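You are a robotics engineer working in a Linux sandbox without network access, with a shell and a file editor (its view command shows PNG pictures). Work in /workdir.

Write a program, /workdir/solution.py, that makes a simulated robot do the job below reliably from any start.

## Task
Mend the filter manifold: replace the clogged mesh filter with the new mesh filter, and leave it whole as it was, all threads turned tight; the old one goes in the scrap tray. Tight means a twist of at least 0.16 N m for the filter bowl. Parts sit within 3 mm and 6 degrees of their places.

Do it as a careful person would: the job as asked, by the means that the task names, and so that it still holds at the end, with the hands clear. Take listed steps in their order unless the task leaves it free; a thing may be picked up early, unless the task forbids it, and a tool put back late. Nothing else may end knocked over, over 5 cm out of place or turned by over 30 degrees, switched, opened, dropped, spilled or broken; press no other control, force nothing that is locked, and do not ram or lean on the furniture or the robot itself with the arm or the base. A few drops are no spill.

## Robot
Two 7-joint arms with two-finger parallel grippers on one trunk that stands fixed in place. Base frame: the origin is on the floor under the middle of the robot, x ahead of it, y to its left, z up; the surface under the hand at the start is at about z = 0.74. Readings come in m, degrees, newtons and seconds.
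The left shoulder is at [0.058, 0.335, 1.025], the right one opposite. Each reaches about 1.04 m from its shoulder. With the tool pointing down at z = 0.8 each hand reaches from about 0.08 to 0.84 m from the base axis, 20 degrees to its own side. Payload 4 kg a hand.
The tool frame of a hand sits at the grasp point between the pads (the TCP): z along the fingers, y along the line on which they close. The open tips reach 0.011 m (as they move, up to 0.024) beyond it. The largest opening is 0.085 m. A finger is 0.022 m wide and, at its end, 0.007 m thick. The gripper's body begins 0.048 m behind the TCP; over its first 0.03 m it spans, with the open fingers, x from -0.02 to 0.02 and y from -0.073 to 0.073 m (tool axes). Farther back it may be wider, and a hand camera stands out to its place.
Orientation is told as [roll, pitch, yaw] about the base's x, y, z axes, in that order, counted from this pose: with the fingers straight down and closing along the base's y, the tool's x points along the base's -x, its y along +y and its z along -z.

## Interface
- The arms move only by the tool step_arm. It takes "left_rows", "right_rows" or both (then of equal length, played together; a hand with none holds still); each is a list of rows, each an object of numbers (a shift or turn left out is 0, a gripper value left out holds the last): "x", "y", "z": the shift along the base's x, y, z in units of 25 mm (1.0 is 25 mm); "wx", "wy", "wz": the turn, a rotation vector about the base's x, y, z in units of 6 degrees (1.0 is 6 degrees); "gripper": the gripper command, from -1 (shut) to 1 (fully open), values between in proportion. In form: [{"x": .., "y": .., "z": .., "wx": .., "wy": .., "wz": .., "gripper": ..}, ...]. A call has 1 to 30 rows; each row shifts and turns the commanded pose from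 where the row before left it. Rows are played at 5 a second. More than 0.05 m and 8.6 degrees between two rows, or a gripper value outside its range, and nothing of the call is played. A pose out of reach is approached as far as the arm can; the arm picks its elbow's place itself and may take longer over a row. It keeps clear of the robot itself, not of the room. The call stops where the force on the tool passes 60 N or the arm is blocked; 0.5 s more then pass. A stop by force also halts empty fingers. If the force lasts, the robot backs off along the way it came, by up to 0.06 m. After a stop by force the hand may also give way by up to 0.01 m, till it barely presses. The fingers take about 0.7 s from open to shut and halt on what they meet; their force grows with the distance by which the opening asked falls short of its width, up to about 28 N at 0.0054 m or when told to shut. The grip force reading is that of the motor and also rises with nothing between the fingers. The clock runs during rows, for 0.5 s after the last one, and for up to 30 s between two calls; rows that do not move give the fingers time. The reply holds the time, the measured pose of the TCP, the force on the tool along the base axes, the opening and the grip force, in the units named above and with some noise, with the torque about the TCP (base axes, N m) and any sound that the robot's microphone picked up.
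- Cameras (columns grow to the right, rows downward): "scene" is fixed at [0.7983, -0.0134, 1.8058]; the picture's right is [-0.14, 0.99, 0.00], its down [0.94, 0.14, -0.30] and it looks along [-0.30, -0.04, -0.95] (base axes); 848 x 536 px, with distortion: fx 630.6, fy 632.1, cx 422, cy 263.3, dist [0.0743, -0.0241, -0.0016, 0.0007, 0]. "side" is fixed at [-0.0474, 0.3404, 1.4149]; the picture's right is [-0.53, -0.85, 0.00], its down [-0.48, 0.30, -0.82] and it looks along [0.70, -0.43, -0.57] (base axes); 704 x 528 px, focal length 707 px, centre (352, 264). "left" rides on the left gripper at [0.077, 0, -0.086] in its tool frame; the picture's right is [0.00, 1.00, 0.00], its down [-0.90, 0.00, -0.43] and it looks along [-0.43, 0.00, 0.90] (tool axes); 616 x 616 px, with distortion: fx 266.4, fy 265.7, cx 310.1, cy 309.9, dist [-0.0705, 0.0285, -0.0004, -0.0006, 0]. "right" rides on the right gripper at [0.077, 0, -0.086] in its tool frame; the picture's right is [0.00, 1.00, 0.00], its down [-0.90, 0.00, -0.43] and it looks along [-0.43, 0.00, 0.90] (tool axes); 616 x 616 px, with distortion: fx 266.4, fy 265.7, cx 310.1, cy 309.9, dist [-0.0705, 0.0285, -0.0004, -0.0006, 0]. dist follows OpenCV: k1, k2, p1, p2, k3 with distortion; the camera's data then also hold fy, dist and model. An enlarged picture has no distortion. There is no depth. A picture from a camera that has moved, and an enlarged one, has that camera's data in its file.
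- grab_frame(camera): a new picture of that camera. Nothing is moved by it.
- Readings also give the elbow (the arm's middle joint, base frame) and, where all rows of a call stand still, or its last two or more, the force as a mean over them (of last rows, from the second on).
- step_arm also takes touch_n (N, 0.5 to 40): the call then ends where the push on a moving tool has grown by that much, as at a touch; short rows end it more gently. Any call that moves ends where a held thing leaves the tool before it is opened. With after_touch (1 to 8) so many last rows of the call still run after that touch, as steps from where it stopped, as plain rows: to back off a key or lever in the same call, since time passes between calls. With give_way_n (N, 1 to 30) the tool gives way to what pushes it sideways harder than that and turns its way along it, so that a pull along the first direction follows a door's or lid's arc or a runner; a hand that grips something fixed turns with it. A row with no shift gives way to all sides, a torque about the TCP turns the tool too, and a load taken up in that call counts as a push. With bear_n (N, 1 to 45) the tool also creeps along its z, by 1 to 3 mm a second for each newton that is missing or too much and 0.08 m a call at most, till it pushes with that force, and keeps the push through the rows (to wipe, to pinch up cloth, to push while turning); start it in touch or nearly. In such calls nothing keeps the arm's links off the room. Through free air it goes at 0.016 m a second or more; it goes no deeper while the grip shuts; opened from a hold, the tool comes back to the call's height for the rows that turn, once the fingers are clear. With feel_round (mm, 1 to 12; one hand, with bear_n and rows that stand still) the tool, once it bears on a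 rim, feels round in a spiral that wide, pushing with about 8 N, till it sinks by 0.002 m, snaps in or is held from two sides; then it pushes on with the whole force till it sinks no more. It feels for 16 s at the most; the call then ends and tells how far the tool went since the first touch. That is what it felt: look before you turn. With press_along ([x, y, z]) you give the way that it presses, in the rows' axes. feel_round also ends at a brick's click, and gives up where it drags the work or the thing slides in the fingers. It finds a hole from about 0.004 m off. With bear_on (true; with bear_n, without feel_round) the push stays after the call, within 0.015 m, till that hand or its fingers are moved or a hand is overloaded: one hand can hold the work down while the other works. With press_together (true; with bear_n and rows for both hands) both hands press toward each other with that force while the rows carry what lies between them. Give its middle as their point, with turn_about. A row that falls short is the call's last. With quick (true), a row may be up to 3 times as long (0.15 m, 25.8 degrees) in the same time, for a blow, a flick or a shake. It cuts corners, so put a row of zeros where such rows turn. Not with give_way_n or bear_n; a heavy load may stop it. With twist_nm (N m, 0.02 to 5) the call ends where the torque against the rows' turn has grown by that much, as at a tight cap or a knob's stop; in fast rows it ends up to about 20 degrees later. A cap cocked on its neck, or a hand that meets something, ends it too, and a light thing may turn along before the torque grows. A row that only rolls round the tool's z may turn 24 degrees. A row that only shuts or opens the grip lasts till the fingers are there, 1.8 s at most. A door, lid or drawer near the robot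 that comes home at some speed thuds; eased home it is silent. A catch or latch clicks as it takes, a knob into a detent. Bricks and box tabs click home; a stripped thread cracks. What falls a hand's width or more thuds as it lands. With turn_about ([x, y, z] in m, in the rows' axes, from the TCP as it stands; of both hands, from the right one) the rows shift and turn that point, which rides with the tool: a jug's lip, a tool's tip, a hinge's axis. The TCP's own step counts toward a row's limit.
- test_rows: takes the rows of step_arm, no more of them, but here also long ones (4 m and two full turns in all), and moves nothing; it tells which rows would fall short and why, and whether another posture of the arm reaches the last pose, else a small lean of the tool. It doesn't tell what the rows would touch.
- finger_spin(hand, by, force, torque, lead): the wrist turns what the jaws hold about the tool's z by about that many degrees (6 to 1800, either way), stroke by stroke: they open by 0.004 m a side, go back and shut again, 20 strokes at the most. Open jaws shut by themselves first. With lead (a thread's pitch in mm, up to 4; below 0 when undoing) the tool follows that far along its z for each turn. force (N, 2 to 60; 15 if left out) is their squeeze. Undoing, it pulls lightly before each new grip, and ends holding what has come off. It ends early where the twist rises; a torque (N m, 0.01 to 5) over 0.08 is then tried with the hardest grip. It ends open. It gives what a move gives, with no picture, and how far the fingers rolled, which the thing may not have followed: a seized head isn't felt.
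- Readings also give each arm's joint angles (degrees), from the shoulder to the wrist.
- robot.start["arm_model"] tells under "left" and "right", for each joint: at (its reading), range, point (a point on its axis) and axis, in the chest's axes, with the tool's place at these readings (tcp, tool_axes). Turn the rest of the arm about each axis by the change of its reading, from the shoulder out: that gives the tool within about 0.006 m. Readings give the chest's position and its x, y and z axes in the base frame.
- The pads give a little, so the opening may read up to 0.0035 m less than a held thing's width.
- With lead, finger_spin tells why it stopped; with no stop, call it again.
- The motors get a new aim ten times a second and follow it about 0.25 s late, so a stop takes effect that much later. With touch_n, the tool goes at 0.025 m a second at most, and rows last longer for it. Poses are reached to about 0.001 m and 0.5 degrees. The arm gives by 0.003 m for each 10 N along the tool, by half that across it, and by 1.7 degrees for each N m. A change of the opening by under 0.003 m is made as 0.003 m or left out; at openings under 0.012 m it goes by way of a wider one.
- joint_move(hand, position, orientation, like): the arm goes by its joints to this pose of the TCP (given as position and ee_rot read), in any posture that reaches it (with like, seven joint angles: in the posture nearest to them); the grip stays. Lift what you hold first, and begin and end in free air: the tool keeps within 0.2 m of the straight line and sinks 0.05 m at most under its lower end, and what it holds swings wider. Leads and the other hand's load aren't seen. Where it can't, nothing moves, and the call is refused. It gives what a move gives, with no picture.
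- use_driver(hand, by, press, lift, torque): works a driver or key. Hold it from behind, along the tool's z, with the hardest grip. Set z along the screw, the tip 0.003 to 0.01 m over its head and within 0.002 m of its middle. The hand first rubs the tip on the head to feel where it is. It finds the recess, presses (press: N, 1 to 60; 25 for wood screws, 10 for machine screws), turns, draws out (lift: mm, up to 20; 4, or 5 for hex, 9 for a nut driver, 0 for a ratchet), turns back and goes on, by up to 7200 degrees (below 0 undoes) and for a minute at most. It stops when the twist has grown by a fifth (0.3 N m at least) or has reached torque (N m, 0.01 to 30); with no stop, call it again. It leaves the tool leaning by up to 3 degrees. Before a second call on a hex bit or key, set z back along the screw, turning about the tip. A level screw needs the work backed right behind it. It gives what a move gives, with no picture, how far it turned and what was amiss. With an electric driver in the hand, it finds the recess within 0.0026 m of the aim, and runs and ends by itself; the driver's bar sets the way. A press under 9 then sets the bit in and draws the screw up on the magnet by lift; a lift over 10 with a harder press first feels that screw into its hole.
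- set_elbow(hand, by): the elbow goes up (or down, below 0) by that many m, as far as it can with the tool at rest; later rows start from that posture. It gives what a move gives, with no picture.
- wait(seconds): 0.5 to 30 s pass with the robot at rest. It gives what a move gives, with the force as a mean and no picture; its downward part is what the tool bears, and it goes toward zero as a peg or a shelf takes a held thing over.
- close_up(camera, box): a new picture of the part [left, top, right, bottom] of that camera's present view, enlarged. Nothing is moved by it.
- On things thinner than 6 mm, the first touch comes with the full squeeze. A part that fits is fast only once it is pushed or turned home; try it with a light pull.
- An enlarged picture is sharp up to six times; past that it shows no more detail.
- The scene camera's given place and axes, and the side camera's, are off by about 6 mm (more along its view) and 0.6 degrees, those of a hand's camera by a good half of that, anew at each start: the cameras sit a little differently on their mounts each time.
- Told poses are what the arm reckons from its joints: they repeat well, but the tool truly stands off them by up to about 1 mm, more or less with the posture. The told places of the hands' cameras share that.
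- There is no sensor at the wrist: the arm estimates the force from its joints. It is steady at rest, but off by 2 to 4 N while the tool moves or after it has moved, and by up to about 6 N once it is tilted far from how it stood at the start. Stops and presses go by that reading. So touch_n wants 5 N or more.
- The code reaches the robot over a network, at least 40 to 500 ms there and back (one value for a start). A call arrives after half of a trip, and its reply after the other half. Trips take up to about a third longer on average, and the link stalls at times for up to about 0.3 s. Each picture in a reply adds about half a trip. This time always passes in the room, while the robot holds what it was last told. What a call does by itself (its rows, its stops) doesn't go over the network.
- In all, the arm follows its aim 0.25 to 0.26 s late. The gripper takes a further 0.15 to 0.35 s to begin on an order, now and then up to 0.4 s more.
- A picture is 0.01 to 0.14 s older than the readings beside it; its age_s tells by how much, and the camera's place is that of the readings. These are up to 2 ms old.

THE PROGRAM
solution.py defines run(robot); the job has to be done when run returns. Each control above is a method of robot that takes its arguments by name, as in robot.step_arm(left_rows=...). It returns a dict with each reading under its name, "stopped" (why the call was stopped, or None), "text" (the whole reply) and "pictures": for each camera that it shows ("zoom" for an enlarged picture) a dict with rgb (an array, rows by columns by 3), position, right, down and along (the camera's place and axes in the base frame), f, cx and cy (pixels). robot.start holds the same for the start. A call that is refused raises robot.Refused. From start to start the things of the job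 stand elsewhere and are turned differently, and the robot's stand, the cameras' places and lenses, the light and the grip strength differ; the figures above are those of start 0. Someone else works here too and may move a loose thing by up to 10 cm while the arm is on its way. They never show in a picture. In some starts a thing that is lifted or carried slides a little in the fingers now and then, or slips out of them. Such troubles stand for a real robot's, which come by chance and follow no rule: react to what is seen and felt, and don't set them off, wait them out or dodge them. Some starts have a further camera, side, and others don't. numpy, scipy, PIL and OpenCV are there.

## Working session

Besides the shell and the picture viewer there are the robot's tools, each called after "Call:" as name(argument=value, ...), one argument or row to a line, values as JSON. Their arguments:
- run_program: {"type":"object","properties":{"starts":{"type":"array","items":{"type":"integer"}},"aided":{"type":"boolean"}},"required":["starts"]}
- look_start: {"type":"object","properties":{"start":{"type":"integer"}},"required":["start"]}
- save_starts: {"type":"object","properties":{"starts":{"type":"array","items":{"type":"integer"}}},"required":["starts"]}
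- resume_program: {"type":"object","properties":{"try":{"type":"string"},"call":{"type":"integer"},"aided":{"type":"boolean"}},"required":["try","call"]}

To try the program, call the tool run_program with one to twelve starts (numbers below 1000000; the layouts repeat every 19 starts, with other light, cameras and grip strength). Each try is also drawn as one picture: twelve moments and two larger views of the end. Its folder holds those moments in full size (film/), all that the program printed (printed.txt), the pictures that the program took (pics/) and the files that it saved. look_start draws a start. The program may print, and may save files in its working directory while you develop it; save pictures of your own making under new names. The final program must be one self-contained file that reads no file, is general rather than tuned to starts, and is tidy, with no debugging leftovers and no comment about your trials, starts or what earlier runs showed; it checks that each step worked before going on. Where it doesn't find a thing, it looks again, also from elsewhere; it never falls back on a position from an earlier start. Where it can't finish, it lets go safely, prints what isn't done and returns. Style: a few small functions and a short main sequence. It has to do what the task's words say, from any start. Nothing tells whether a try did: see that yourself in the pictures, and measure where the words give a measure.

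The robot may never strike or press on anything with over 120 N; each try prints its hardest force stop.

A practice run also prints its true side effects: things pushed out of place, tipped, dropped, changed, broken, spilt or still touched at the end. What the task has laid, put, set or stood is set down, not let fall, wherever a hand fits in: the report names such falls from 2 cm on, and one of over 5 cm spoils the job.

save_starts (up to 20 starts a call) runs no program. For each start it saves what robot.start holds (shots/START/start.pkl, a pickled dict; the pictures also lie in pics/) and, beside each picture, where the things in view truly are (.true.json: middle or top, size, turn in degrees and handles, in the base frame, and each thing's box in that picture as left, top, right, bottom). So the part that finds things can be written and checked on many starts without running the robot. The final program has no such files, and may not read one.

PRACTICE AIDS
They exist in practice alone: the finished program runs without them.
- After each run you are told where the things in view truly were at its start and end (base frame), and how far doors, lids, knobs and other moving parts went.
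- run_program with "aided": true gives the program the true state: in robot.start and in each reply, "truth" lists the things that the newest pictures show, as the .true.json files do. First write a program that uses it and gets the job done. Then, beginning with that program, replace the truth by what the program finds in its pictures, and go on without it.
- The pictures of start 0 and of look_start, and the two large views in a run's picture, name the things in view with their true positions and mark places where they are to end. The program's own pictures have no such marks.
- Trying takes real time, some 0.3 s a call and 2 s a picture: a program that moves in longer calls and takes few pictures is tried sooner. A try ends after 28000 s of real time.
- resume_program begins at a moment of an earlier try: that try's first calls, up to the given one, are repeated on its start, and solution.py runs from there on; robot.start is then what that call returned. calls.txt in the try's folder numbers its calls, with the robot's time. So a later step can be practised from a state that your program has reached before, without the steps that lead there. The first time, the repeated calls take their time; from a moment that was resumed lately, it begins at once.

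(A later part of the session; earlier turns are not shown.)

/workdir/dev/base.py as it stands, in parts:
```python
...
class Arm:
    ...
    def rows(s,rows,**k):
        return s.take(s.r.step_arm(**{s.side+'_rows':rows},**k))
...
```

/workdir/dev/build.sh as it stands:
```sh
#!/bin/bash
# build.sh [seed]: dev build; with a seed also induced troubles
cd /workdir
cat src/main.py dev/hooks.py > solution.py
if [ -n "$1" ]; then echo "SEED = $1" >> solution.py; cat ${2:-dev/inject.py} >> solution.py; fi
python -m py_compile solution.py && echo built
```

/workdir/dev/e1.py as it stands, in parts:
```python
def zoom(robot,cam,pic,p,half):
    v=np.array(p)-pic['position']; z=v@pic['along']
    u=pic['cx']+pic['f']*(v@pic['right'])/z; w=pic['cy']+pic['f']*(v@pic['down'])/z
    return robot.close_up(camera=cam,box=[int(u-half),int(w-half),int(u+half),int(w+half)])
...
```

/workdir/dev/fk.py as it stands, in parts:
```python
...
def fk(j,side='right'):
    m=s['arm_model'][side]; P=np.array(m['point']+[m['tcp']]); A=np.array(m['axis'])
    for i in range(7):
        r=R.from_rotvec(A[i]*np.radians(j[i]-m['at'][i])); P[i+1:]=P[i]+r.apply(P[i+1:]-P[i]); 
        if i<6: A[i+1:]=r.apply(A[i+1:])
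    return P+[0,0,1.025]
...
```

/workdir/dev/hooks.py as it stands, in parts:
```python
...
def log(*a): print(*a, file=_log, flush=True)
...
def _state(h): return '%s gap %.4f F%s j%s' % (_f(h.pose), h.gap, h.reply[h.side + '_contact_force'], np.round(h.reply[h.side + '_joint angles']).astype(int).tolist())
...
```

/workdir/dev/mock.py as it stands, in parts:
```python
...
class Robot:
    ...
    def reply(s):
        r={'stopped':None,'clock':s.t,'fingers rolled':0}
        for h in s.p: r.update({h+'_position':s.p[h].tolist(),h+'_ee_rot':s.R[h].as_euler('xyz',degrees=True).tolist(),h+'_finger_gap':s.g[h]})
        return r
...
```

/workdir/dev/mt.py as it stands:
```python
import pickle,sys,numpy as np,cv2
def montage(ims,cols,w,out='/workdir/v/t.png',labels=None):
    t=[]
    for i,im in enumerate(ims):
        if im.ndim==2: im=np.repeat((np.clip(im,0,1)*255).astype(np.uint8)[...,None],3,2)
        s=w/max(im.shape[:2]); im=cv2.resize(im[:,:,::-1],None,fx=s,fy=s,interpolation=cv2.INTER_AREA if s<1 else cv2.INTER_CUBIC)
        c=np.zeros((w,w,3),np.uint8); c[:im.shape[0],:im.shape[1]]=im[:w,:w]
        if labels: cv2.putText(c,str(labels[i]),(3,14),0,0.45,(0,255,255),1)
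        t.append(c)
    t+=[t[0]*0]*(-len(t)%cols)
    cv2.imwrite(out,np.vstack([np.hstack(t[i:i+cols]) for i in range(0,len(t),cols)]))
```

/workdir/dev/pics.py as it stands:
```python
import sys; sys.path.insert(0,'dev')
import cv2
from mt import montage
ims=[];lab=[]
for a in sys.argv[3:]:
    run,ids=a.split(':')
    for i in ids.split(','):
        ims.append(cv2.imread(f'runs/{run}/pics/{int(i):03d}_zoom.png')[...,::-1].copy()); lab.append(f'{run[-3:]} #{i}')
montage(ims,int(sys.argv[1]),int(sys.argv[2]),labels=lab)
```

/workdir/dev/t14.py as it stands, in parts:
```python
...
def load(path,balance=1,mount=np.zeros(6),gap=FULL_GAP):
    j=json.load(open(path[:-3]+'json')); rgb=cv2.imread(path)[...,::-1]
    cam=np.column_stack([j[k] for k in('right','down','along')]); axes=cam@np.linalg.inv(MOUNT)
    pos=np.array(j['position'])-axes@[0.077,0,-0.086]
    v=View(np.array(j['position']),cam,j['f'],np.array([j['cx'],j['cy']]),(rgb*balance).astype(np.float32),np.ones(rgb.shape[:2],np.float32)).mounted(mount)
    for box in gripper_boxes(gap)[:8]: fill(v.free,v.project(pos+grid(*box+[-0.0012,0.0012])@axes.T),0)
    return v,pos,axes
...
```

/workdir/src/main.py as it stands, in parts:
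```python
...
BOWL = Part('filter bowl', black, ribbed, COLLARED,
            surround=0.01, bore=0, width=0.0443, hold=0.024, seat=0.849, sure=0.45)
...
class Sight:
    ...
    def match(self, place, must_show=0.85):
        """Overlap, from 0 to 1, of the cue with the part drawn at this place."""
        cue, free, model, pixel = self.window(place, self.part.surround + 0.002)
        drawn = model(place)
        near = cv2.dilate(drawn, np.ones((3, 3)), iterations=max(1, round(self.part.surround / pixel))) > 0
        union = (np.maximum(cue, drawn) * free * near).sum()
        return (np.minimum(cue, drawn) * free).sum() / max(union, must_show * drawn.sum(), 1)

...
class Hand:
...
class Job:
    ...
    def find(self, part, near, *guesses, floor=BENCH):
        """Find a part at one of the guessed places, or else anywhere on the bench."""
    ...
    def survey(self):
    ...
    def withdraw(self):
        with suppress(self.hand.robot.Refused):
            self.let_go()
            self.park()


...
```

```bash
cd /workdir && cat > dev/poses188.py <<'E'
import json,glob,numpy as np,sys
for f in sorted(glob.glob(f'/workdir/runs/{sys.argv[1]}/pics/*zoom.json')):
    d=json.load(open(f))
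    A=np.column_stack([d[k] for k in ('right','down','along')])
    CA=np.array([[0, -0.903, -0.43], [1, 0, 0], [0, -0.43, 0.903]])
    ax=A@np.linalg.inv(CA)
    p=np.array(d['position'])-ax@[0.077,0,-0.086]
    yaw=(np.degrees(np.arctan2(ax[1,1],ax[0,1]))-90+180)%360-180
    tilt=np.degrees(np.arctan2(-ax[2,0],-ax[2,2]))
    print(f.split('/')[-1][:3],np.round(p,3),round(yaw),round(tilt),'wrist',np.round(p-0.3095*ax[:,2],2))
E
python dev/poses188.py 030_start188; cat runs/030_start188/pics/010_zoom.json
```

```text
008 [ 0.5   -0.051  1.08 ] 0 38 wrist [ 0.31 -0.05  1.32]
012 [ 0.48  -0.149  1.001] -21 0 wrist [ 0.48 -0.15  1.31]
015 [ 0.48  -0.148  1.   ] -111 0 wrist [ 0.48 -0.15  1.31]
019 [ 0.479 -0.148  1.001] 159 0 wrist [ 0.48 -0.15  1.31]
022 [ 0.48  -0.148  1.   ] 69 0 wrist [ 0.48 -0.15  1.31]
026 [ 0.481 -0.149  1.   ] -21 0 wrist [ 0.48 -0.15  1.31]
030 [ 0.574 -0.035  0.972] -15 0 wrist [ 0.57 -0.03  1.28]
035 [ 0.575 -0.035  0.971] -105 0 wrist [ 0.58 -0.03  1.28]
039 [ 0.574 -0.035  0.97 ] 165 0 wrist [ 0.57 -0.03  1.28]
042 [ 0.574 -0.035  0.971] 75 0 wrist [ 0.57 -0.03  1.28]
045 [ 0.574 -0.035  0.971] 75 0 wrist [ 0.57 -0.03  1.28]
051 [ 0.592 -0.214  0.888] -32 0 wrist [ 0.59 -0.21  1.2 ]
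055 [ 0.591 -0.214  0.889] -122 0 wrist [ 0.59 -0.21  1.2 ]
059 [ 0.591 -0.213  0.888] 148 0 wrist [ 0.59 -0.21  1.2 ]
062 [ 0.592 -0.213  0.888] 58 0 wrist [ 0.59 -0.21  1.2 ]
068 [ 0.58  -0.158  0.908] -26 0 wrist [ 0.58 -0.16  1.22]
072 [ 0.58  -0.158  0.909] -116 0 wrist [ 0.58 -0.16  1.22]
076 [ 0.58  -0.158  0.91 ] 153 0 wrist [ 0.58 -0.16  1.22]
079 [ 0.58  -0.158  0.908] 64 0 wrist [ 0.58 -0.16  1.22]
150 [ 0.575 -0.034  0.944] -15 0 wrist [ 0.57 -0.03  1.25]
165 [ 0.576 -0.035  0.979] -15 0 wrist [ 0.58 -0.03  1.29]
168 [ 0.575 -0.035  0.98 ] -105 0 wrist [ 0.58 -0.03  1.29]
170 [ 0.575 -0.035  0.98 ] -105 0 wrist [ 0.58 -0.03  1.29]
172 [ 0.575 -0.035  0.98 ] -105 0 wrist [ 0.58 -0.03  1.29]
174 [ 0.575 -0.035  0.98 ] -105 0 wrist [ 0.58 -0.03  1.29]
176 [ 0.575 -0.035  0.98 ] -105 0 wrist [ 0.58 -0.03  1.29]
178 [ 0.575 -0.035  0.98 ] -105 0 wrist [ 0.58 -0.03  1.29]
181 [ 0.575 -0.035  0.98 ] -105 0 wrist [ 0.58 -0.03  1.29]
183 [ 0.575 -0.035  0.98 ] -105 0 wrist [ 0.58 -0.03  1.29]
187 [ 0.406 -0.134  1.006] -20 10 wrist [ 0.36 -0.12  1.31]
189 [ 0.406 -0.134  1.006] -20 10 wrist [ 0.36 -0.12  1.31]
191 [ 0.406 -0.134  1.006] -20 10 wrist [ 0.36 -0.12  1.31]
196 [ 0.726 -0.289  0.942] -41 0 wrist [ 0.73 -0.29  1.25]
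200 [ 0.726 -0.289  0.942] -131 0 wrist [ 0.73 -0.29  1.25]
203 [ 0.725 -0.289  0.942] 139 0 wrist [ 0.72 -0.29  1.25]
208 [ 0.726 -0.289  0.943] 49 0 wrist [ 0.73 -0.29  1.25]
210 [ 0.726 -0.289  0.942] 49 0 wrist [ 0.73 -0.29  1.25]
215 [ 0.472 -0.362  1.005] -54 10 wrist [ 0.44 -0.32  1.31]
219 [ 0.25  -0.25   1.011] -21 0 wrist [ 0.25 -0.25  1.32]
221 [ 0.25  -0.25   1.011] -21 0 wrist [ 0.25 -0.25  1.32]
225 [0.3   0.051 1.01 ] 13 0 wrist [0.3  0.05 1.32]
227 [0.3   0.051 1.01 ] 13 0 wrist [0.3  0.05 1.32]
229 [0.3   0.051 1.01 ] 13 0 wrist [0.3  0.05 1.32]
231 [0.3   0.051 1.01 ] 13 0 wrist [0.3  0.05 1.32]
233 [0.3   0.051 1.01 ] 13 0 wrist [0.3  0.05 1.32]
237 [ 0.457 -0.004  1.006] -99 10 wrist [0.47 0.05 1.31]
239 [ 0.457 -0.004  1.006] -99 10 wrist [0.47 0.05 1.31]
241 [ 0.457 -0.004  1.006] -99 10 wrist [0.47 0.05 1.31]
245 [ 0.624 -0.16   1.006] -121 10 wrist [ 0.65 -0.12  1.31]
247 [ 0.624 -0.16   1.007] -121 10 wrist [ 0.65 -0.12  1.31]
250 [ 0.678 -0.361  1.006] -126 10 wrist [ 0.71 -0.32  1.31]
252 [ 0.678 -0.361  1.006] -126 10 wrist [ 0.71 -0.32  1.31]
254 [ 0.678 -0.361  1.006] -126 10 wrist [ 0.71 -0.32  1.31]
256 [ 0.678 -0.361  1.006] -126 10 wrist [ 0.71 -0.32  1.31]
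259 [ 0.678 -0.361  1.006] -126 10 wrist [ 0.71 -0.32  1.31]
261 [ 0.678 -0.361  1.006] -126 10 wrist [ 0.71 -0.32  1.31]
264 [ 0.825 -0.471  0.947] -136 -40 wrist [ 0.68 -0.61  1.18]
267 [ 0.807 -0.451  0.905] -140 -30 wrist [ 0.69 -0.55  1.17]
271 [ 0.807 -0.45   0.905] 40 30 wrist [ 0.69 -0.55  1.17]
277 [ 0.78  -0.444  0.893] -155 -40 wrist [ 0.6  -0.53  1.13]
280 [ 0.792 -0.434  0.905] -139 -30 wrist [ 0.67 -0.53  1.17]
285 [ 0.792 -0.434  0.905] 41 30 wrist [ 0.67 -0.54  1.17]
288 [ 0.805 -0.447  0.891] 56 30 wrist [ 0.72 -0.57  1.16]
292 [ 0.765 -0.428  0.89 ] -154 -40 wrist [ 0.59 -0.51  1.13]
295 [ 0.765 -0.428  0.89 ] -154 -40 wrist [ 0.59 -0.51  1.13]
299 [ 0.768 -0.378  0.978] -20 30 wrist [ 0.62 -0.32  1.25]
302 [ 0.796 -0.43   0.93 ] -140 -20 wrist [ 0.71 -0.5   1.22]
305 [ 0.787 -0.385  1.013] 160 -20 wrist [ 0.69 -0.35  1.3 ]
310 [ 0.796 -0.428  0.921] 40 20 wrist [ 0.72 -0.5   1.21]
315 [ 0.656 -0.618  1.005] -157 -10 wrist [ 0.61 -0.64  1.31]
320 [ 0.32  -0.208  1.006] -116 10 wrist [ 0.34 -0.16  1.31]
323 [0.4  0.2  1.01] -77 0 wrist [0.4  0.2  1.32]
325 [0.4  0.2  1.01] -77 0 wrist [0.4  0.2  1.32]
329 [0.682 0.01  0.994] -101 -20 wrist [ 0.66 -0.09  1.29]
331 [0.682 0.01  0.994] -101 -20 wrist [ 0.66 -0.09  1.29]
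333 [0.682 0.01  0.994] -101 -20 wrist [ 0.66 -0.09  1.29]
335 [0.682 0.01  0.994] -101 -20 wrist [ 0.66 -0.09  1.29]
338 [ 0.811 -0.152  1.053] -131 -30 wrist [ 0.71 -0.27  1.32]
342 [ 0.347 -0.601  1.006] 177 10 wrist [ 0.4  -0.6   1.31]
346 [ 0.777 -0.637  0.947] 175 -40 wrist [ 0.58 -0.62  1.18]
350 [ 0.812 -0.446  0.909] -141 -20 wrist [ 0.73 -0.51  1.2 ]
353 [ 0.812 -0.446  0.891] 40 20 wrist [ 0.73 -0.51  1.18]
357 [ 0.787 -0.445  0.906] -156 -30 wrist [ 0.65 -0.51  1.17]
364 [0.502 0.05  1.079] 0 38 wrist [0.31 0.05 1.32]
367 [0.48  0.149 0.999] 21 0 wrist [0.48 0.15 1.31]
370 [0.479 0.149 0.999] 111 0 wrist [0.48 0.15 1.31]
374 [0.48  0.148 0.999] -159 0 wrist [0.48 0.15 1.31]
377 [0.479 0.149 0.999] -69 0 wrist [0.48 0.15 1.31]
380 [0.48  0.148 0.998] 21 0 wrist [0.48 0.15 1.31]
382 [0.479 0.148 0.998] 21 0 wrist [0.48 0.15 1.31]
384 [0.48  0.148 0.998] 21 0 wrist [0.48 0.15 1.31]
386 [0.48  0.148 0.998] 21 0 wrist [0.48 0.15 1.31]
388 [0.479 0.148 0.998] 21 0 wrist [0.48 0.15 1.31]
390 [0.479 0.148 0.998] 21 0 wrist [0.48 0.15 1.31]
393 [0.581 0.264 1.005] 131 10 wrist [0.62 0.22 1.31]
395 [0.581 0.264 1.005] 131 10 wrist [0.62 0.22 1.31]
397 [0.581 0.264 1.005] 131 10 wrist [0.62 0.22 1.31]
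399 [0.581 0.264 1.005] 131 10 wrist [0.62 0.22 1.31]
403 [0.65  0.149 1.009] 118 0 wrist [0.65 0.15 1.32]
406 [ 0.608 -0.067  0.925] 9 0 wrist [ 0.61 -0.07  1.23]
410 [ 0.608 -0.066  0.893] 114 0 wrist [ 0.61 -0.07  1.2 ]
413 [ 0.608 -0.066  0.925] -171 0 wrist [ 0.61 -0.07  1.23]
416 [ 0.609 -0.066  0.893] -66 0 wrist [ 0.61 -0.07  1.2 ]
421 [0.301 0.053 1.004] 91 10 wrist [ 0.3  -0.    1.31]
425 [0.787 0.167 0.994] 134 -20 wrist [0.71 0.24 1.28]
427 [0.787 0.167 0.994] 134 -20 wrist [0.71 0.24 1.28]
429 [0.787 0.167 0.994] 134 -20 wrist [0.71 0.24 1.28]
432 [0.792 0.322 0.993] 129 -20 wrist [0.73 0.4  1.28]
434 [0.792 0.321 0.992] 129 -20 wrist [0.73 0.4  1.28]
436 [0.792 0.321 0.992] 129 -20 wrist [0.73 0.4  1.28]
439 [0.78  0.459 0.992] 140 -20 wrist [0.7  0.53 1.28]
441 [0.78  0.459 0.992] 140 -20 wrist [0.7  0.53 1.28]
443 [0.78  0.459 0.992] 140 -20 wrist [0.7  0.53 1.28]
447 [0.758 0.549 0.993] -180 -20 wrist [0.65 0.55 1.28]
450 [0.593 0.479 1.004] 154 10 wrist [0.64 0.46 1.31]
452 [0.593 0.479 1.005] 154 10 wrist [0.64 0.46 1.31]
459 [ 0.36 -0.48  1.12] -50 0 wrist [ 0.36 -0.48  1.43]
462 [ 0.744 -0.365  0.93 ] -19 30 wrist [ 0.6  -0.32  1.2 ]
466 [ 0.772 -0.415  0.926] -139 -20 wrist [ 0.69 -0.48  1.22]
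470 [ 0.745 -0.365  0.93 ] 161 -30 wrist [ 0.6  -0.32  1.2 ]
474 [ 0.781 -0.424  0.89 ] 56 20 wrist [ 0.72 -0.51  1.18]
480 [ 0.731 -0.364  0.923] -34 20 wrist [ 0.64 -0.3   1.21]
483 [ 0.751 -0.404  0.94 ] -139 -10 wrist [ 0.71 -0.44  1.24]
486 [ 0.746 -0.381  0.934] 161 -10 wrist [ 0.69 -0.36  1.24]
490 [ 0.751 -0.404  0.922] 41 10 wrist [ 0.71 -0.44  1.23]
492 [ 0.751 -0.404  0.922] 41 10 wrist [ 0.71 -0.44  1.23]
498 [ 0.739 -0.384  0.921] -21 30 wrist [ 0.59 -0.33  1.19]
502 [ 0.765 -0.435  0.915] -141 -20 wrist [ 0.68 -0.5   1.21]
505 [ 0.758 -0.391  0.955] 160 -20 wrist [ 0.66 -0.36  1.25]
510 [ 0.764 -0.435  0.914] 39 20 wrist [ 0.68 -0.5   1.2 ]
512 [ 0.764 -0.435  0.914] 39 20 wrist [ 0.68 -0.5   1.2 ]
518 [ 0.759 -0.379  0.961] -20 30 wrist [ 0.61 -0.33  1.23]
521 [ 0.786 -0.429  0.927] -140 -20 wrist [ 0.71 -0.5   1.22]
524 [ 0.759 -0.378  0.961] 160 -30 wrist [ 0.61 -0.33  1.23]
527 [ 0.786 -0.429  0.9  ] 40 20 wrist [ 0.71 -0.5   1.19]
529 [ 0.786 -0.429  0.899] 40 20 wrist [ 0.71 -0.5   1.19]
531 [ 0.786 -0.429  0.899] 40 20 wrist [ 0.71 -0.5   1.19]
534 [ 0.722 -0.549  0.994] 33 20 wrist [ 0.63 -0.61  1.28]
536 [ 0.722 -0.549  0.994] 33 20 wrist [ 0.63 -0.61  1.28]
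538 [ 0.722 -0.549  0.994] 33 20 wrist [ 0.63 -0.61  1.28]
540 [ 0.722 -0.549  0.994] 33 20 wrist [ 0.63 -0.61  1.28]
542 [ 0.722 -0.549  0.994] 33 20 wrist [ 0.63 -0.61  1.28]
545 [ 0.722 -0.549  0.994] 33 20 wrist [ 0.63 -0.61  1.28]
547 [ 0.722 -0.549  0.994] 33 20 wrist [ 0.63 -0.61  1.28]
549 [ 0.722 -0.549  0.994] 33 20 wrist [ 0.63 -0.61  1.28]
551 [ 0.722 -0.549  0.994] 33 20 wrist [ 0.63 -0.61  1.28]
554 [ 0.434 -0.194  1.005] 70 10 wrist [ 0.42 -0.24  1.31]
556 [ 0.434 -0.194  1.005] 70 10 wrist [ 0.42 -0.24  1.31]
558 [ 0.434 -0.194  1.005] 70 10 wrist [ 0.42 -0.24  1.31]
560 [ 0.434 -0.194  1.005] 70 10 wrist [ 0.42 -0.24  1.31]
562 [ 0.434 -0.194  1.005] 70 10 wrist [ 0.42 -0.24  1.31]
564 [ 0.434 -0.194  1.005] 70 10 wrist [ 0.42 -0.24  1.31]
567 [0.356 0.005 1.006] 98 10 wrist [ 0.36 -0.05  1.31]
569 [0.356 0.005 1.006] 98 10 wrist [ 0.36 -0.05  1.31]
572 [ 0.638 -0.045  1.006] 75 10 wrist [ 0.62 -0.1   1.31]
574 [ 0.638 -0.045  1.006] 75 10 wrist [ 0.62 -0.1   1.31]
578 [ 0.78  -0.212  1.025] 28 30 wrist [ 0.64 -0.28  1.29]
581 [ 0.724 -0.02   0.966] 44 40 wrist [ 0.58 -0.16  1.2 ]
585 [0.456 0.155 1.007] 99 10 wrist [0.46 0.1  1.31]
590 [ 0.243 -0.391  0.994] 85 20 wrist [ 0.24 -0.5   1.28]
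592 [ 0.243 -0.391  0.994] 85 20 wrist [ 0.24 -0.5   1.28]
595 [ 0.206 -0.515  1.006] 19 10 wrist [ 0.15 -0.53  1.31]
597 [ 0.206 -0.515  1.006] 19 10 wrist [ 0.15 -0.53  1.31]
600 [ 0.575 -0.646  0.993] 35 -20 wrist [ 0.66 -0.59  1.28]
605 [ 0.559 -0.628  0.995] -13 20 wrist [ 0.46 -0.6   1.29]
610 [0.36  0.48  1.119] 50 0 wrist [0.36 0.48 1.43]
612 [0.36  0.48  1.119] 50 0 wrist [0.36 0.48 1.43]
617 [0.341 0.195 1.004] -77 10 wrist [0.33 0.25 1.31]
619 [0.341 0.195 1.004] -77 10 wrist [0.33 0.25 1.31]
621 [0.341 0.195 1.004] -77 10 wrist [0.33 0.25 1.31]
623 [0.341 0.195 1.004] -77 10 wrist [0.33 0.25 1.31]
626 [0.675 0.239 1.004] -57 10 wrist [0.64 0.28 1.31]
628 [0.675 0.239 1.004] -57 10 wrist [0.64 0.28 1.31]
630 [0.675 0.239 1.004] -57 10 wrist [0.64 0.28 1.31]
632 [0.675 0.239 1.004] -57 10 wrist [0.64 0.28 1.31]
637 [0.601 0.006 0.924] 14 0 wrist [0.6  0.01 1.23]
641 [0.6   0.006 0.924] 104 0 wrist [0.6  0.01 1.23]
645 [0.6   0.006 0.924] -166 0 wrist [0.6  0.   1.23]
649 [0.601 0.005 0.925] -76 0 wrist [0.6  0.01 1.23]
653 [0.712 0.477 1.004] -36 10 wrist [0.67 0.51 1.31]
655 [0.712 0.477 1.004] -36 10 wrist [0.67 0.51 1.31]
657 [0.712 0.477 1.004] -36 10 wrist [0.67 0.51 1.31]
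659 [0.712 0.477 1.004] -36 10 wrist [0.67 0.51 1.31]
661 [0.712 0.477 1.004] -36 10 wrist [0.67 0.51 1.31]
663 [0.712 0.477 1.004] -36 10 wrist [0.67 0.51 1.31]
665 [0.712 0.477 1.004] -36 10 wrist [0.67 0.51 1.31]
668 [0.816 0.509 0.973] -4 30 wrist [0.66 0.52 1.24]
670 [0.816 0.509 0.973] -4 30 wrist [0.66 0.52 1.24]
673 [0.8   0.24  0.972] -42 30 wrist [0.68 0.34 1.24]cat: runs/030_start188/pics/010_zoom.json: No such file or directory
```

```bash
cd /workdir && python dev/pics.py 5 300 030_start188:150,165,196,250,264,267,271,277,315,346,350,462,534,600,605 && cat dev/inject2.py | head -60; grep -h -o "bench \[[^]]*\]" runs/02*/log.txt | sort | uniq | head -50
```

```text
# ======== practice-only troubles: parts not where they were, and set-downs given up with the part in the jaws
_I = dict(rng=None, aborts=0, ban=(), moved=0)
def _rng():
    if _I['rng'] is None: _I['rng'] = np.random.default_rng(int(abs(_S['job'].hands[0].robot.start['right_position'][0]) * 1e4) + SEED)
    return _I['rng']
_cg = Job.check_grip
def _cg2(self):
    _cg(self)
    if length((self.hand.position - self.axis)[:2]) < 0.03 and _I['aborts'] < 2 and _rng().random() < 0.45:
        _I['aborts'] += 1; raise Mishap('INJECTED abort')
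Job.check_grip = _cg2
_pa = Job.put_away
def _pa2(self):
    _I['ban'] = [(), (0,), (0, 90, -90)][int(_rng().integers(3))]; log('BAN', _I['ban'])
    try: _pa(self)
    finally: _I['ban'] = ()
Job.put_away = _pa2
_br = Job.best_rest
def _br2(self, hand, held, spots, lean, start): return None if lean in _I['ban'] else _br(self, hand, held, spots, lean, start)
Job.best_rest = _br2
_ch = Job.choose
def _ch2(self, part, goal):
    if not self.is_on_stem(part) and _I['moved'] < 2 and _rng().random() < 0.3:
        _I['moved'] += 1
        d = heading(_rng().uniform(130, 300)) * _rng().uniform(0.03, 0.07); log('MOVED', part.name, _f(d))
        self.places[part] = Place(self.places[part].centre + d, self.places[part].axis)
    return _ch(self, part, goal)
Job.choose = _ch2
bench [.59 -.03 .74]
bench [.595 -.03 .74]
bench [.595 -.035 .74]
bench [.6 -.03 .74]
bench [.6 -.035 .74]
bench [.6 -.04 .74]
bench [.6 -.085 .74]
bench [.6 .02 .74]
bench [.605 -.04 .74]
bench [.605 -.085 .74]
bench [.605 .015 .74]
bench [.64 -.035 .74]
bench [.64 .02 .74]
bench [.645 -.035 .74]
bench [.645 -.14 .74]
bench [.65 -.03 .74]
bench [.65 -.035 .74]
bench [.65 -.13 .74]
bench [.65 -.135 .74]
bench [.65 -.14 .74]
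bench [.65 .065 .74]
bench [.65 .07 .74]
bench [.655 -.135 .74]
bench [.69 -.03 .74]
bench [.69 .02 .74]
bench [.695 -.03 .74]
bench [.695 -.035 .74]
bench [.695 .015 .74]
bench [.695 .02 .74]
bench [.7 -.04 .74]
bench [.7 .02 .74]
bench [.705 -.035 .74]
bench [.725 -.3 .74]
bench [.74 -.035 .74]
bench [.745 -.035 .74]
bench [.75 -.135 .74]
bench [.755 -.13 .74]
bench [.755 -.135 .74]
```

View /workdir/v/t.png

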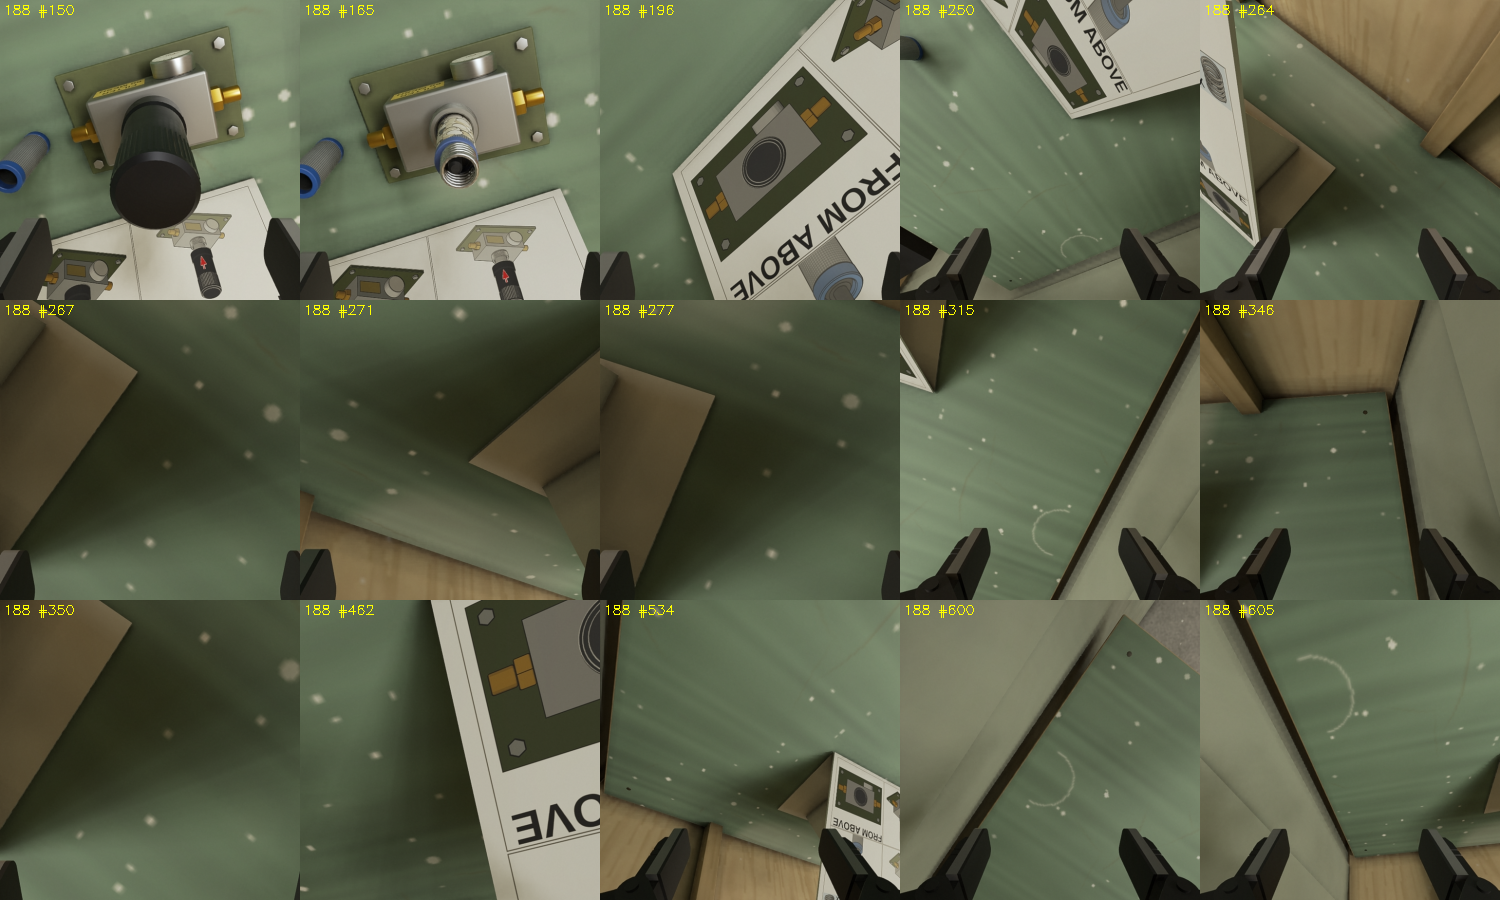

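```bash
cd /workdir && cat > dev/search.py <<'E'


# ======== practice-only: a whole-bench search for a part that is not there, with the joints logged
_step = Hand.step
def _step2(self, rows, **options):
    for first in range(0, len(rows), 5):
        ok = _step(self, rows[first:first + 5], **options)
        log('J', self.side, '%.1f' % self.reply['clock'], _state(self), 'E', self.reply[self.side + '_elbow'])
        if not ok: return False
    return True
def _run(robot):
    job = Job(robot)
    job.survey()
    Hand.step = _step2
    try: job.find(replace(BOWL, name='ghost bowl'), job.axis)
    except Unfinished as e: print(e)
    job.withdraw()
E
dev/build.sh 1 dev/search.py
```

```text
built
```

Call:
run_program(
  starts=[188,0,5,9],
)

```text
start 188: the program ran to its end; ended at 231 s after 139 calls; force stops 0; side effects: none; picture: runs/031_start188/film.png
truly, at the start (base frame, m): new mesh filter middle [0.581, -0.159, 0.778], turned 63.0 degrees; filter bowl middle [0.575, -0.035, 0.841], turned -90.0 degrees; scrap tray top [0.595, 0.195, 0.743], turned -90.0 degrees; scrap tray middle [0.595, 0.195, 0.755], turned -90.0 degrees
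truly, at the end (base frame, m): new mesh filter middle [0.581, -0.159, 0.778], turned 63.0 degrees; filter bowl middle [0.575, -0.035, 0.841], turned -90.0 degrees; scrap tray top [0.595, 0.195, 0.743], turned -90.0 degrees

start 0: the program ran to its end; ended at 227 s after 143 calls; force stops 0; side effects: none; picture: runs/031_start0/film.png
truly, at the start (base frame, m): new mesh filter middle [0.644, -0.089, 0.778], turned 151.0 degrees; filter bowl middle [0.575, -0.035, 0.841], turned -90.0 degrees; scrap tray top [0.595, 0.195, 0.743], turned -90.0 degrees; scrap tray middle [0.595, 0.195, 0.755], turned -90.0 degrees
truly, at the end (base frame, m): new mesh filter middle [0.644, -0.089, 0.778], turned 151.0 degrees; filter bowl middle [0.575, -0.035, 0.841], turned -90.0 degrees; scrap tray top [0.595, 0.195, 0.743], turned -90.0 degrees

start 5: the program ran to its end; ended at 312 s after 184 calls; force stops 0; side effects: none; picture: runs/031_start5/film.png
truly, at the start (base frame, m): new mesh filter middle [0.683, -0.271, 0.778], turned -27.0 degrees; filter bowl middle [0.625, -0.035, 0.841], turned -90.0 degrees; scrap tray top [0.645, 0.195, 0.743], turned -90.0 degrees; scrap tray middle [0.645, 0.195, 0.755], turned -90.0 degrees
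truly, at the end (base frame, m): new mesh filter middle [0.683, -0.271, 0.778], turned -27.0 degrees; filter bowl middle [0.625, -0.035, 0.841], turned -90.0 degrees; scrap tray top [0.645, 0.195, 0.743], turned -90.0 degrees

start 9: the program ran to its end; ended at 250 s after 143 calls; force stops 0; side effects: none; picture: runs/031_start9/film.png
truly, at the start (base frame, m): new mesh filter middle [0.487, -0.078, 0.778], turned 74.0 degrees; filter bowl middle [0.525, 0.015, 0.841], turned -90.0 degrees; scrap tray top [0.545, 0.245, 0.743], turned -90.0 degrees; scrap tray middle [0.545, 0.245, 0.755], turned -90.0 degrees
truly, at the end (base frame, m): new mesh filter middle [0.487, -0.078, 0.778], turned 74.0 degrees; filter bowl middle [0.525, 0.015, 0.841], turned -90.0 degrees; scrap tray top [0.545, 0.245, 0.743], turned -90.0 degrees
```

```bash
cd /workdir && cat >> dev/search.py <<'E'
_ins = Job.inspect
def _ins2(self, part, *a):
    r = _ins(self, part, *a)
    if part.name == 'ghost bowl':
        self.places.pop(part, None); return False
    return r
Job.inspect = _ins2
E
dev/build.sh 1 dev/search.py
```

```text
built
```

Call:
run_program(
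  starts=[188,0,5,9],
)

```text
start 188: the program ran to its end; ended at 1289 s after 964 calls; force stops 0; side effects: none; picture: runs/032_start188/film.png
truly, at the start (base frame, m): new mesh filter middle [0.581, -0.159, 0.778], turned 63.0 degrees; filter bowl middle [0.575, -0.035, 0.841], turned -90.0 degrees; scrap tray top [0.595, 0.195, 0.743], turned -90.0 degrees; scrap tray middle [0.595, 0.195, 0.755], turned -90.0 degrees
truly, at the end (base frame, m): new mesh filter middle [0.581, -0.159, 0.778], turned 63.0 degrees; filter bowl middle [0.575, -0.035, 0.841], turned -90.0 degrees; scrap tray top [0.595, 0.195, 0.743], turned -90.0 degrees
the ghost bowl is nowhere in reach

start 0: the program ran to its end; ended at 1460 s after 1104 calls; force stops 0; side effects: none; picture: runs/032_start0/film.png
truly, at the start (base frame, m): new mesh filter middle [0.644, -0.089, 0.778], turned 151.0 degrees; filter bowl middle [0.575, -0.035, 0.841], turned -90.0 degrees; scrap tray top [0.595, 0.195, 0.743], turned -90.0 degrees; scrap tray middle [0.595, 0.195, 0.755], turned -90.0 degrees
truly, at the end (base frame, m): new mesh filter middle [0.644, -0.089, 0.778], turned 151.0 degrees; filter bowl middle [0.575, -0.035, 0.841], turned -90.0 degrees; scrap tray top [0.595, 0.195, 0.743], turned -90.0 degrees
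the ghost bowl is nowhere in reach

start 5: the program ran to its end; ended at 965 s after 700 calls; force stops 0; side effects: none; picture: runs/032_start5/film.png
truly, at the start (base frame, m): new mesh filter middle [0.683, -0.271, 0.778], turned -27.0 degrees; filter bowl middle [0.625, -0.035, 0.841], turned -90.0 degrees; scrap tray top [0.645, 0.195, 0.743], turned -90.0 degrees; scrap tray middle [0.645, 0.195, 0.755], turned -90.0 degrees
truly, at the end (base frame, m): new mesh filter middle [0.683, -0.271, 0.778], turned -27.0 degrees; filter bowl middle [0.625, -0.035, 0.841], turned -90.0 degrees; scrap tray top [0.645, 0.195, 0.743], turned -90.0 degrees
the ghost bowl is nowhere in reach

start 9: the program ran to its end; ended at 1338 s after 985 calls; force stops 0; side effects: none; picture: runs/032_start9/film.png
truly, at the start (base frame, m): new mesh filter middle [0.487, -0.078, 0.778], turned 74.0 degrees; filter bowl middle [0.525, 0.015, 0.841], turned -90.0 degrees; scrap tray top [0.545, 0.245, 0.743], turned -90.0 degrees; scrap tray middle [0.545, 0.245, 0.755], turned -90.0 degrees
truly, at the end (base frame, m): new mesh filter middle [0.487, -0.078, 0.778], turned 74.0 degrees; filter bowl middle [0.525, 0.015, 0.841], turned -90.0 degrees; scrap tray top [0.545, 0.245, 0.743], turned -90.0 degrees
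the ghost bowl is nowhere in reach
```

```bash
cd /workdir && cp src/main.py solution.py && cat > dev/wall.py <<'E'
import re,sys,glob,numpy as np
sys.path.insert(0,'/workdir/dev')
from fk import fk
for f in sorted(glob.glob(f'/workdir/runs/{sys.argv[1]}*/log.txt')):
    t=open(f).read(); b=re.search(r'bench \[(\S+) (\S+)',t); bx,by=float(b.group(1)),float(b.group(2))
    rows=[]
    for l in t.split('\n'):
        m=re.match(r'J (\w+) (\S+) \[(\S+) (\S+) (\S+) (\S+) (\S+)\] gap \S+ F(\[.*?\]) j(\[.*?\]) E (\[.*?\])',l)
        if m:
            side=m.group(1); P=fk(eval(m.group(9)),side); F=np.array(eval(m.group(8))); E=np.array(eval(m.group(10)))
            s=-1 if side=='right' else 1
            wall=by+s*0.7
            rows.append((side,float(m.group(2)),s*(wall-E[1]),s*(wall-P[5,1]),bx+.425-P[5,0],np.linalg.norm(F),l[:170]))
    print(f,bx,by,len(rows))
    for k,name in ((2,'elbow'),(3,'wrist'),(4,'back')):
        for r in sorted(rows,key=lambda r:r[k])[:3]: print('  ',name,'%.3f'%r[k],r[-1])
    for r in sorted(rows,key=lambda r:-r[5])[:3]: print('   force %.1f'%r[5],r[-1])
    print(len(re.findall('STOP',t)),'stops'); print(*[l[:200] for l in t.split('\n') if 'STOP' in l or 'EXC' in l][:8],sep='\n')
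E
python dev/wall.py 032
```

```text
/workdir/runs/032_start0/log.txt 0.645 -0.03 571
   elbow 0.162 J left 1103.5 [.7788 .4598 .9938 139 -20] gap 0.0851 F[-0.5, -1.1, 1.1] j[-27, 65, -66, 23, 44, 90, 44] E [0.3959, 0.5081, 1.205]
   elbow 0.177 J left 1120.3 [.5899 .4251 1.007 148 10] gap 0.0851 F[-1.0, -0.8, 1.1] j[-29, 51, -60, 56, 45, 102, 15] E [0.338, 0.493, 1.2959]
   elbow 0.202 J left 1124.4 [.603 .5642 .9736 141 30] gap 0.0851 F[-1.2, -3.7, -0.5] j[-20, 64, -45, 28, 60, 117, 46] E [0.411, 0.4678, 1.2119]
   wrist 0.099 J left 1437.8 [.6035 .5588 1.006 -10 10] gap 0.0851 F[-0.8, -1.3, 2.0] j[-19, 34, 14, 68, -16, 72, -136] E [0.2841, 0.4121, 1.3712]
   wrist 0.099 J left 1440.7 [.603 .5596 1.006 -10 10] gap 0.0851 F[-1.0, -1.6, 2.1] j[-19, 34, 14, 67, -15, 72, -136] E [0.2851, 0.412, 1.3711]
   wrist 0.099 J left 1441.5 [.6031 .5595 1.006 -10 10] gap 0.0851 F[-1.0, -1.6, 2.2] j[-19, 34, 14, 67, -15, 72, -136] E [0.2851, 0.412, 1.3711]
   back 0.319 J right 1218.9 [.8985 -.3659 .9364 162 -30] gap 0.0851 F[-0.9, 1.5, 1.4] j[9, 65, 40, 29, -30, 62, -10] E [0.439, -0.2748, 1.1991]
   back 0.320 J right 1218.1 [.8968 -.3651 .9359 162 -30] gap 0.0851 F[-2.1, -0.6, -0.7] j[10, 65, 40, 29, -30, 62, -11] E [0.4389, -0.2741, 1.1979]
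   back 0.321 J right 1203.4 [.8983 -.365 .9363 -18 30] gap 0.0851 F[-1.7, 1.3, 2.6] j[1, 63, -1, 29, 12, 60, 157] E [0.4359, -0.33, 1.214]
   force 5.3 J right 538.3 [.8156 -.2603 .9489 -36 25] gap 0.0640 F[-1.3, 4.8, 1.8] j[24, 59, 40, 38, -17, 70, 140] E [0.3962, -0.1901, 1.236]
   force 4.7 J right 815.9 [.9037 -.4243 .8935 -153 -40] gap 0.0640 F[-1.8, 2.2, 3.8] j[-4, 69, 43, 38, -77, 63, 67] E [0.452, -0.3681, 1.1729]
   force 4.7 J right 529.2 [.5617 -.0036 1.007 -105 10] gap 0.0640 F[-0.7, 3.5, 3.1] j[49, 54, 46, 37, -28, 104, 54] E [0.2901, -0.078, 1.2711]
0 stops
 1350/1755 travel [.7391 .0295 .9738 -297 30] -> EXC the hand did not get there [.7419 .0028 .976 61 30] gap 0.0851 F[-1.7, -0.3, 2.9] j[175, -69, 96, 48, 61, 72, -162] cpu 0.1
 1355/1763 travel [.4571 .1537 1.006 -261 10] -> EXC the hand did not get there [.704 .0182 .9814 65 28] gap 0.0851 F[0.2, -0.4, 3.3] j[175, -66, 96, 54, 61, 72, -164] cpu 0.1
1439/1891 find bowl [.575 -.0346 .] -> EXC the ghost bowl is nowhere in reach  cpu 178.5
/workdir/runs/032_start188/log.txt 0.65 -0.035 452
   elbow 0.111 J left 816.8 [.4353 .5468 1.006 164 10] gap 0.0851 F[1.0, -0.1, -0.6] j[-61, 38, -63, 83, 36, 90, 12] E [0.175, 0.554, 1.3623]
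   elbow 0.125 J left 817.6 [.3966 .5432 1.006 171 10] gap 0.0851 F[2.4, 1.2, -0.2] j[-66, 33, -63, 89, 32, 86, 8] E [0.1419, 0.5398, 1.3802]
   elbow 0.145 J left 810.5 [.6308 .5647 1.005 131 10] gap 0.0851 F[0.5, -0.5, -0.1] j[-31, 58, -56, 35, 54, 106, 52] E [0.358, 0.5198, 1.254]
   wrist 0.100 J left 1249.6 [.7116 .528 .9939 -17 20] gap 0.0851 F[1.0, -0.8, -0.3] j[-12, 44, 26, 57, -34, 71, -125] E [0.347, 0.394, 1.326]
   wrist 0.115 J right 608.7 [.7095 -.6373 .9945 172 -20] gap 0.0644 F[-1.5, 0.6, -1.8] j[-9, 52, 54, 51, -53, 76, 42] E [0.39, -0.3902, 1.2789]
   wrist 0.117 J right 607.9 [.7085 -.637 .9921 172 -20] gap 0.0639 F[-2.0, 0.8, -0.6] j[-9, 52, 54, 50, -53, 77, 42] E [0.3909, -0.392, 1.277]
   back 0.333 J right 908.9 [.7397 -.3902 .9545 76 -.1] gap 0.0851 F[0.2, -1.2, 0.5] j[1, 63, 36, 21, -32, 100, -92] E [0.4359, -0.3321, 1.2138]
   back 0.335 J right 896.5 [.7406 -.3896 .9537 -104 -.2] gap 0.0851 F[0.4, 0.2, -1.9] j[-4, 62, 5, 19, -5, 99, 82] E [0.4319, -0.3641, 1.218]
   back 0.349 J left 784.6 [.7923 .3217 .9932 129 -20] gap 0.0851 F[1.7, -0.4, 1.0] j[-15, 65, -64, 23, 43, 89, 44] E [0.4239, 0.439, 1.2061]
   force 3.7 J right 418.0 [.5583 -.2221 .9373 153 -8] gap 0.0639 F[-0.2, -3.6, 0.6] j[55, 44, 71, 92, -42, 68, -5] E [0.237, -0.0939, 1.325]
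   force 3.6 J right 1008.5 [.3335 -.2432 1.007 70 10] gap 0.0851 F[0.5, 0.2, -3.6] j[80, -13, 62, 120, 4, 60, -130] E [0.054, -0.416, 1.4369]
   force 3.6 J right 1007.7 [.3335 -.2449 1.005 70 10] gap 0.0851 F[1.1, -0.3, -3.4] j[80, -13, 62, 120, 4, 59, -130] E [0.054, -0.4179, 1.4361]
0 stops
 428/611 travel [.7706 -.4344 .8934 -155 -40] -> EXC the arm has no way to get there [.8086 -.4519 .8908 55 30] gap 0.0639 F[0.0, 1.6, -0.1] j[-10, 72, 59, 28, -84, 91, -93] cpu 0.2
 1011/1281 travel [.1693 -.4949 .9937 -331 20] -> EXC the arm has no way to get there [.3336 -.2432 1.007 70 10] gap 0.0851 F[0.4, 0.3, -3.7] j[80, -13, 62, 120, 4, 60, -130] cpu 0.2
 1053/1329 travel [.3649 .2055 1.006 -252 10] -> EXC the hand did not get there [.4491 .0428 1.000 85 15] gap 0.0851 F[0.4, 0.5, -0.9] j[176, -54, 90, 84, 53, 78, -175] cpu 0.1
 1065/1341 travel [.48 -.15 1.120 -21 .] -> EXC the hand did not get there [.4678 -.0439 1.050 -178 13] gap 0.0851 F[-0.1, 0.7, -0.9] j[176, -51, 99, 64, 37, 101, -59] cpu 0.1
1269/1603 find bowl [.5749 -.0349 .] -> EXC the ghost bowl is nowhere in reach  cpu 141.1
/workdir/runs/032_start5/log.txt 0.7 -0.035 265
   elbow 0.119 J left 659.3 [.5436 .535 1.006 161 10] gap 0.0853 F[2.5, -1.1, -1.8] j[-43, 48, -58, 60, 42, 99, 15] E [0.2811, 0.5459, 1.311]
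   elbow 0.130 J left 654.4 [.6498 .5496 1.011 155 -.2] gap 0.0853 F[0.5, 0.0, -1.4] j[-35, 56, -57, 37, 45, 100, 29] E [0.3412, 0.5351, 1.262]
   elbow 0.155 J left 646.0 [.7791 .46 .993 140 -20] gap 0.0853 F[2.3, 0.5, -0.4] j[-27, 64, -63, 26, 42, 88, 43] E [0.391, 0.5101, 1.212]
   wrist 0.087 J right 504.7 [.7189 -.5945 .9935 -151 -20] gap 0.0643 F[-2.5, -2.8, 0.9] j[-19, 54, 36, 39, -47, 86, 69] E [0.381, -0.4471, 1.271]
   wrist 0.094 J left 943.6 [.5542 .5562 1.006 -9 10] gap 0.0853 F[1.0, -1.0, -0.8] j[-12, 29, 28, 78, -21, 70, -130] E [0.2632, 0.378, 1.3901]
   wrist 0.094 J left 944.6 [.5542 .5562 1.006 -9 10] gap 0.0853 F[1.0, -1.1, -0.8] j[-12, 29, 28, 78, -21, 70, -130] E [0.2632, 0.378, 1.3901]
   back 0.362 J right 545.0 [.8433 -.1931 .8928 59 30] gap 0.0643 F[0.2, -0.2, 2.2] j[10, 71, 54, 28, -78, 82, -108] E [0.454, -0.2651, 1.1571]
   back 0.362 J right 527.2 [.8424 -.1937 .8917 -121 -30] gap 0.0643 F[-2.9, -2.1, 0.1] j[4, 68, 20, 28, -47, 74, 68] E [0.4491, -0.3059, 1.182]
   back 0.363 J right 528.1 [.8427 -.1935 .8895 -122 -30] gap 0.0643 F[-2.6, 1.3, -0.5] j[5, 68, 20, 29, -47, 73, 69] E [0.449, -0.3051, 1.1841]
   force 6.5 J right 795.3 [.6365 -.051 .9362 -106 .2] gap 0.0853 F[-6.0, -0.9, 2.2] j[18, 53, -22, 46, 18, 84, 40] E [0.3809, -0.2299, 1.279]
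   force 6.3 J right 332.4 [.7621 -.1233 .9932 -17 20] gap 0.0643 F[-5.8, -0.9, -2.3] j[25, 52, 13, 38, 2, 74, 144] E [0.3631, -0.1931, 1.2831]
   force 6.2 J right 834.0 [.7791 -.4602 .993 40 20] gap 0.0853 F[-4.9, -3.2, -1.9] j[-16, 58, 9, 25, -25, 87, -121] E [0.4031, -0.4311, 1.247]
0 stops
941/1190 find bowl [.6253 -.035 .] -> EXC the ghost bowl is nowhere in reach  cpu 67.6
/workdir/runs/032_start9/log.txt 0.6 0.02 458
   elbow 0.149 J left 775.1 [.7082 .5925 .9948 -175 -20] gap 0.0851 F[0.9, 1.8, -0.1] j[-45, 53, -55, 54, 41, 69, -1] E [0.2871, 0.5711, 1.2852]
   elbow 0.152 J left 776.0 [.7079 .5921 .9932 -175 -20] gap 0.0851 F[1.8, 2.0, 0.4] j[-45, 53, -55, 54, 41, 70, -2] E [0.29, 0.5679, 1.2851]
   elbow 0.185 J left 766.9 [.7639 .4841 .9935 158 -20] gap 0.0851 F[0.9, 0.0, 0.2] j[-33, 59, -60, 40, 42, 78, 21] E [0.355, 0.5351, 1.244]
   wrist 0.084 J right 1108.0 [.7722 -.5444 .992 19 30] gap 0.0851 F[0.2, 0.7, -0.7] j[-9, 52, 44, 52, -60, 72, -114] E [0.388, -0.3869, 1.282]
   wrist 0.087 J right 1114.3 [.772 -.5445 1.001 19 30] gap 0.0851 F[1.2, -1.2, -3.1] j[-9, 51, 44, 51, -60, 74, -115] E [0.3861, -0.3899, 1.2838]
   wrist 0.088 J right 1106.3 [.7732 -.5433 .9929 19 30] gap 0.0851 F[0.4, 0.2, -2.4] j[-9, 52, 44, 50, -61, 74, -115] E [0.3902, -0.3899, 1.2788]
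   back 0.288 J left 1276.0 [.8496 .2387 .975 -42 30] gap 0.0851 F[-0.8, -0.1, 0.8] j[-3, 60, -8, 30, -13, 69, -136] E [0.422, 0.3549, 1.2369]
   back 0.291 J left 1276.9 [.849 .241 .9735 -41 30] gap 0.0851 F[-0.4, 0.5, -0.2] j[-3, 59, -8, 32, -14, 67, -135] E [0.418, 0.356, 1.245]
   back 0.293 J right 875.8 [.7313 -.3222 .9688 -134 .4] gap 0.0851 F[0.9, -0.6, 1.6] j[-1, 59, -7, 24, 6, 97, 44] E [0.421, -0.339, 1.2401]
   force 3.6 J right 1132.3 [.2223 -.4605 1.002 49 14] gap 0.0851 F[3.2, 1.6, -0.4] j[-4, -15, 44, 126, -5, 66, -82] E [-0.0418, -0.33, 1.433]
   force 3.5 J right 1114.3 [.772 -.5445 1.001 19 30] gap 0.0851 F[1.2, -1.2, -3.1] j[-9, 51, 44, 51, -60, 74, -115] E [0.3861, -0.3899, 1.2838]
   force 3.5 J right 378.5 [.7794 -.3502 1.012 -127 -37] gap 0.0639 F[2.4, -1.1, -2.3] j[-1, 53, 42, 48, -69, 85, 87] E [0.398, -0.3409, 1.276]
0 stops
 503/682 travel [.7256 -.364 .8899 -149 -40] -> EXC the arm has no way to get there [.7757 -.3598 .8908 61 20] gap 0.0639 F[1.4, 0.0, -1.0] j[6, 68, 66, 40, -78, 92, -89] cpu 0.3
 1073/1354 travel [.7298 -.368 .8912 -149 -40] -> EXC the arm has no way to get there [.78 -.3638 .9136 60 20] gap 0.0851 F[1.5, 0.0, -2.1] j[-2, 62, 33, 35, -49, 85, -98] cpu 0.2
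1315/1662 find bowl [.5249 .0152 .] -> EXC the ghost bowl is nowhere in reach  cpu 137.0
```

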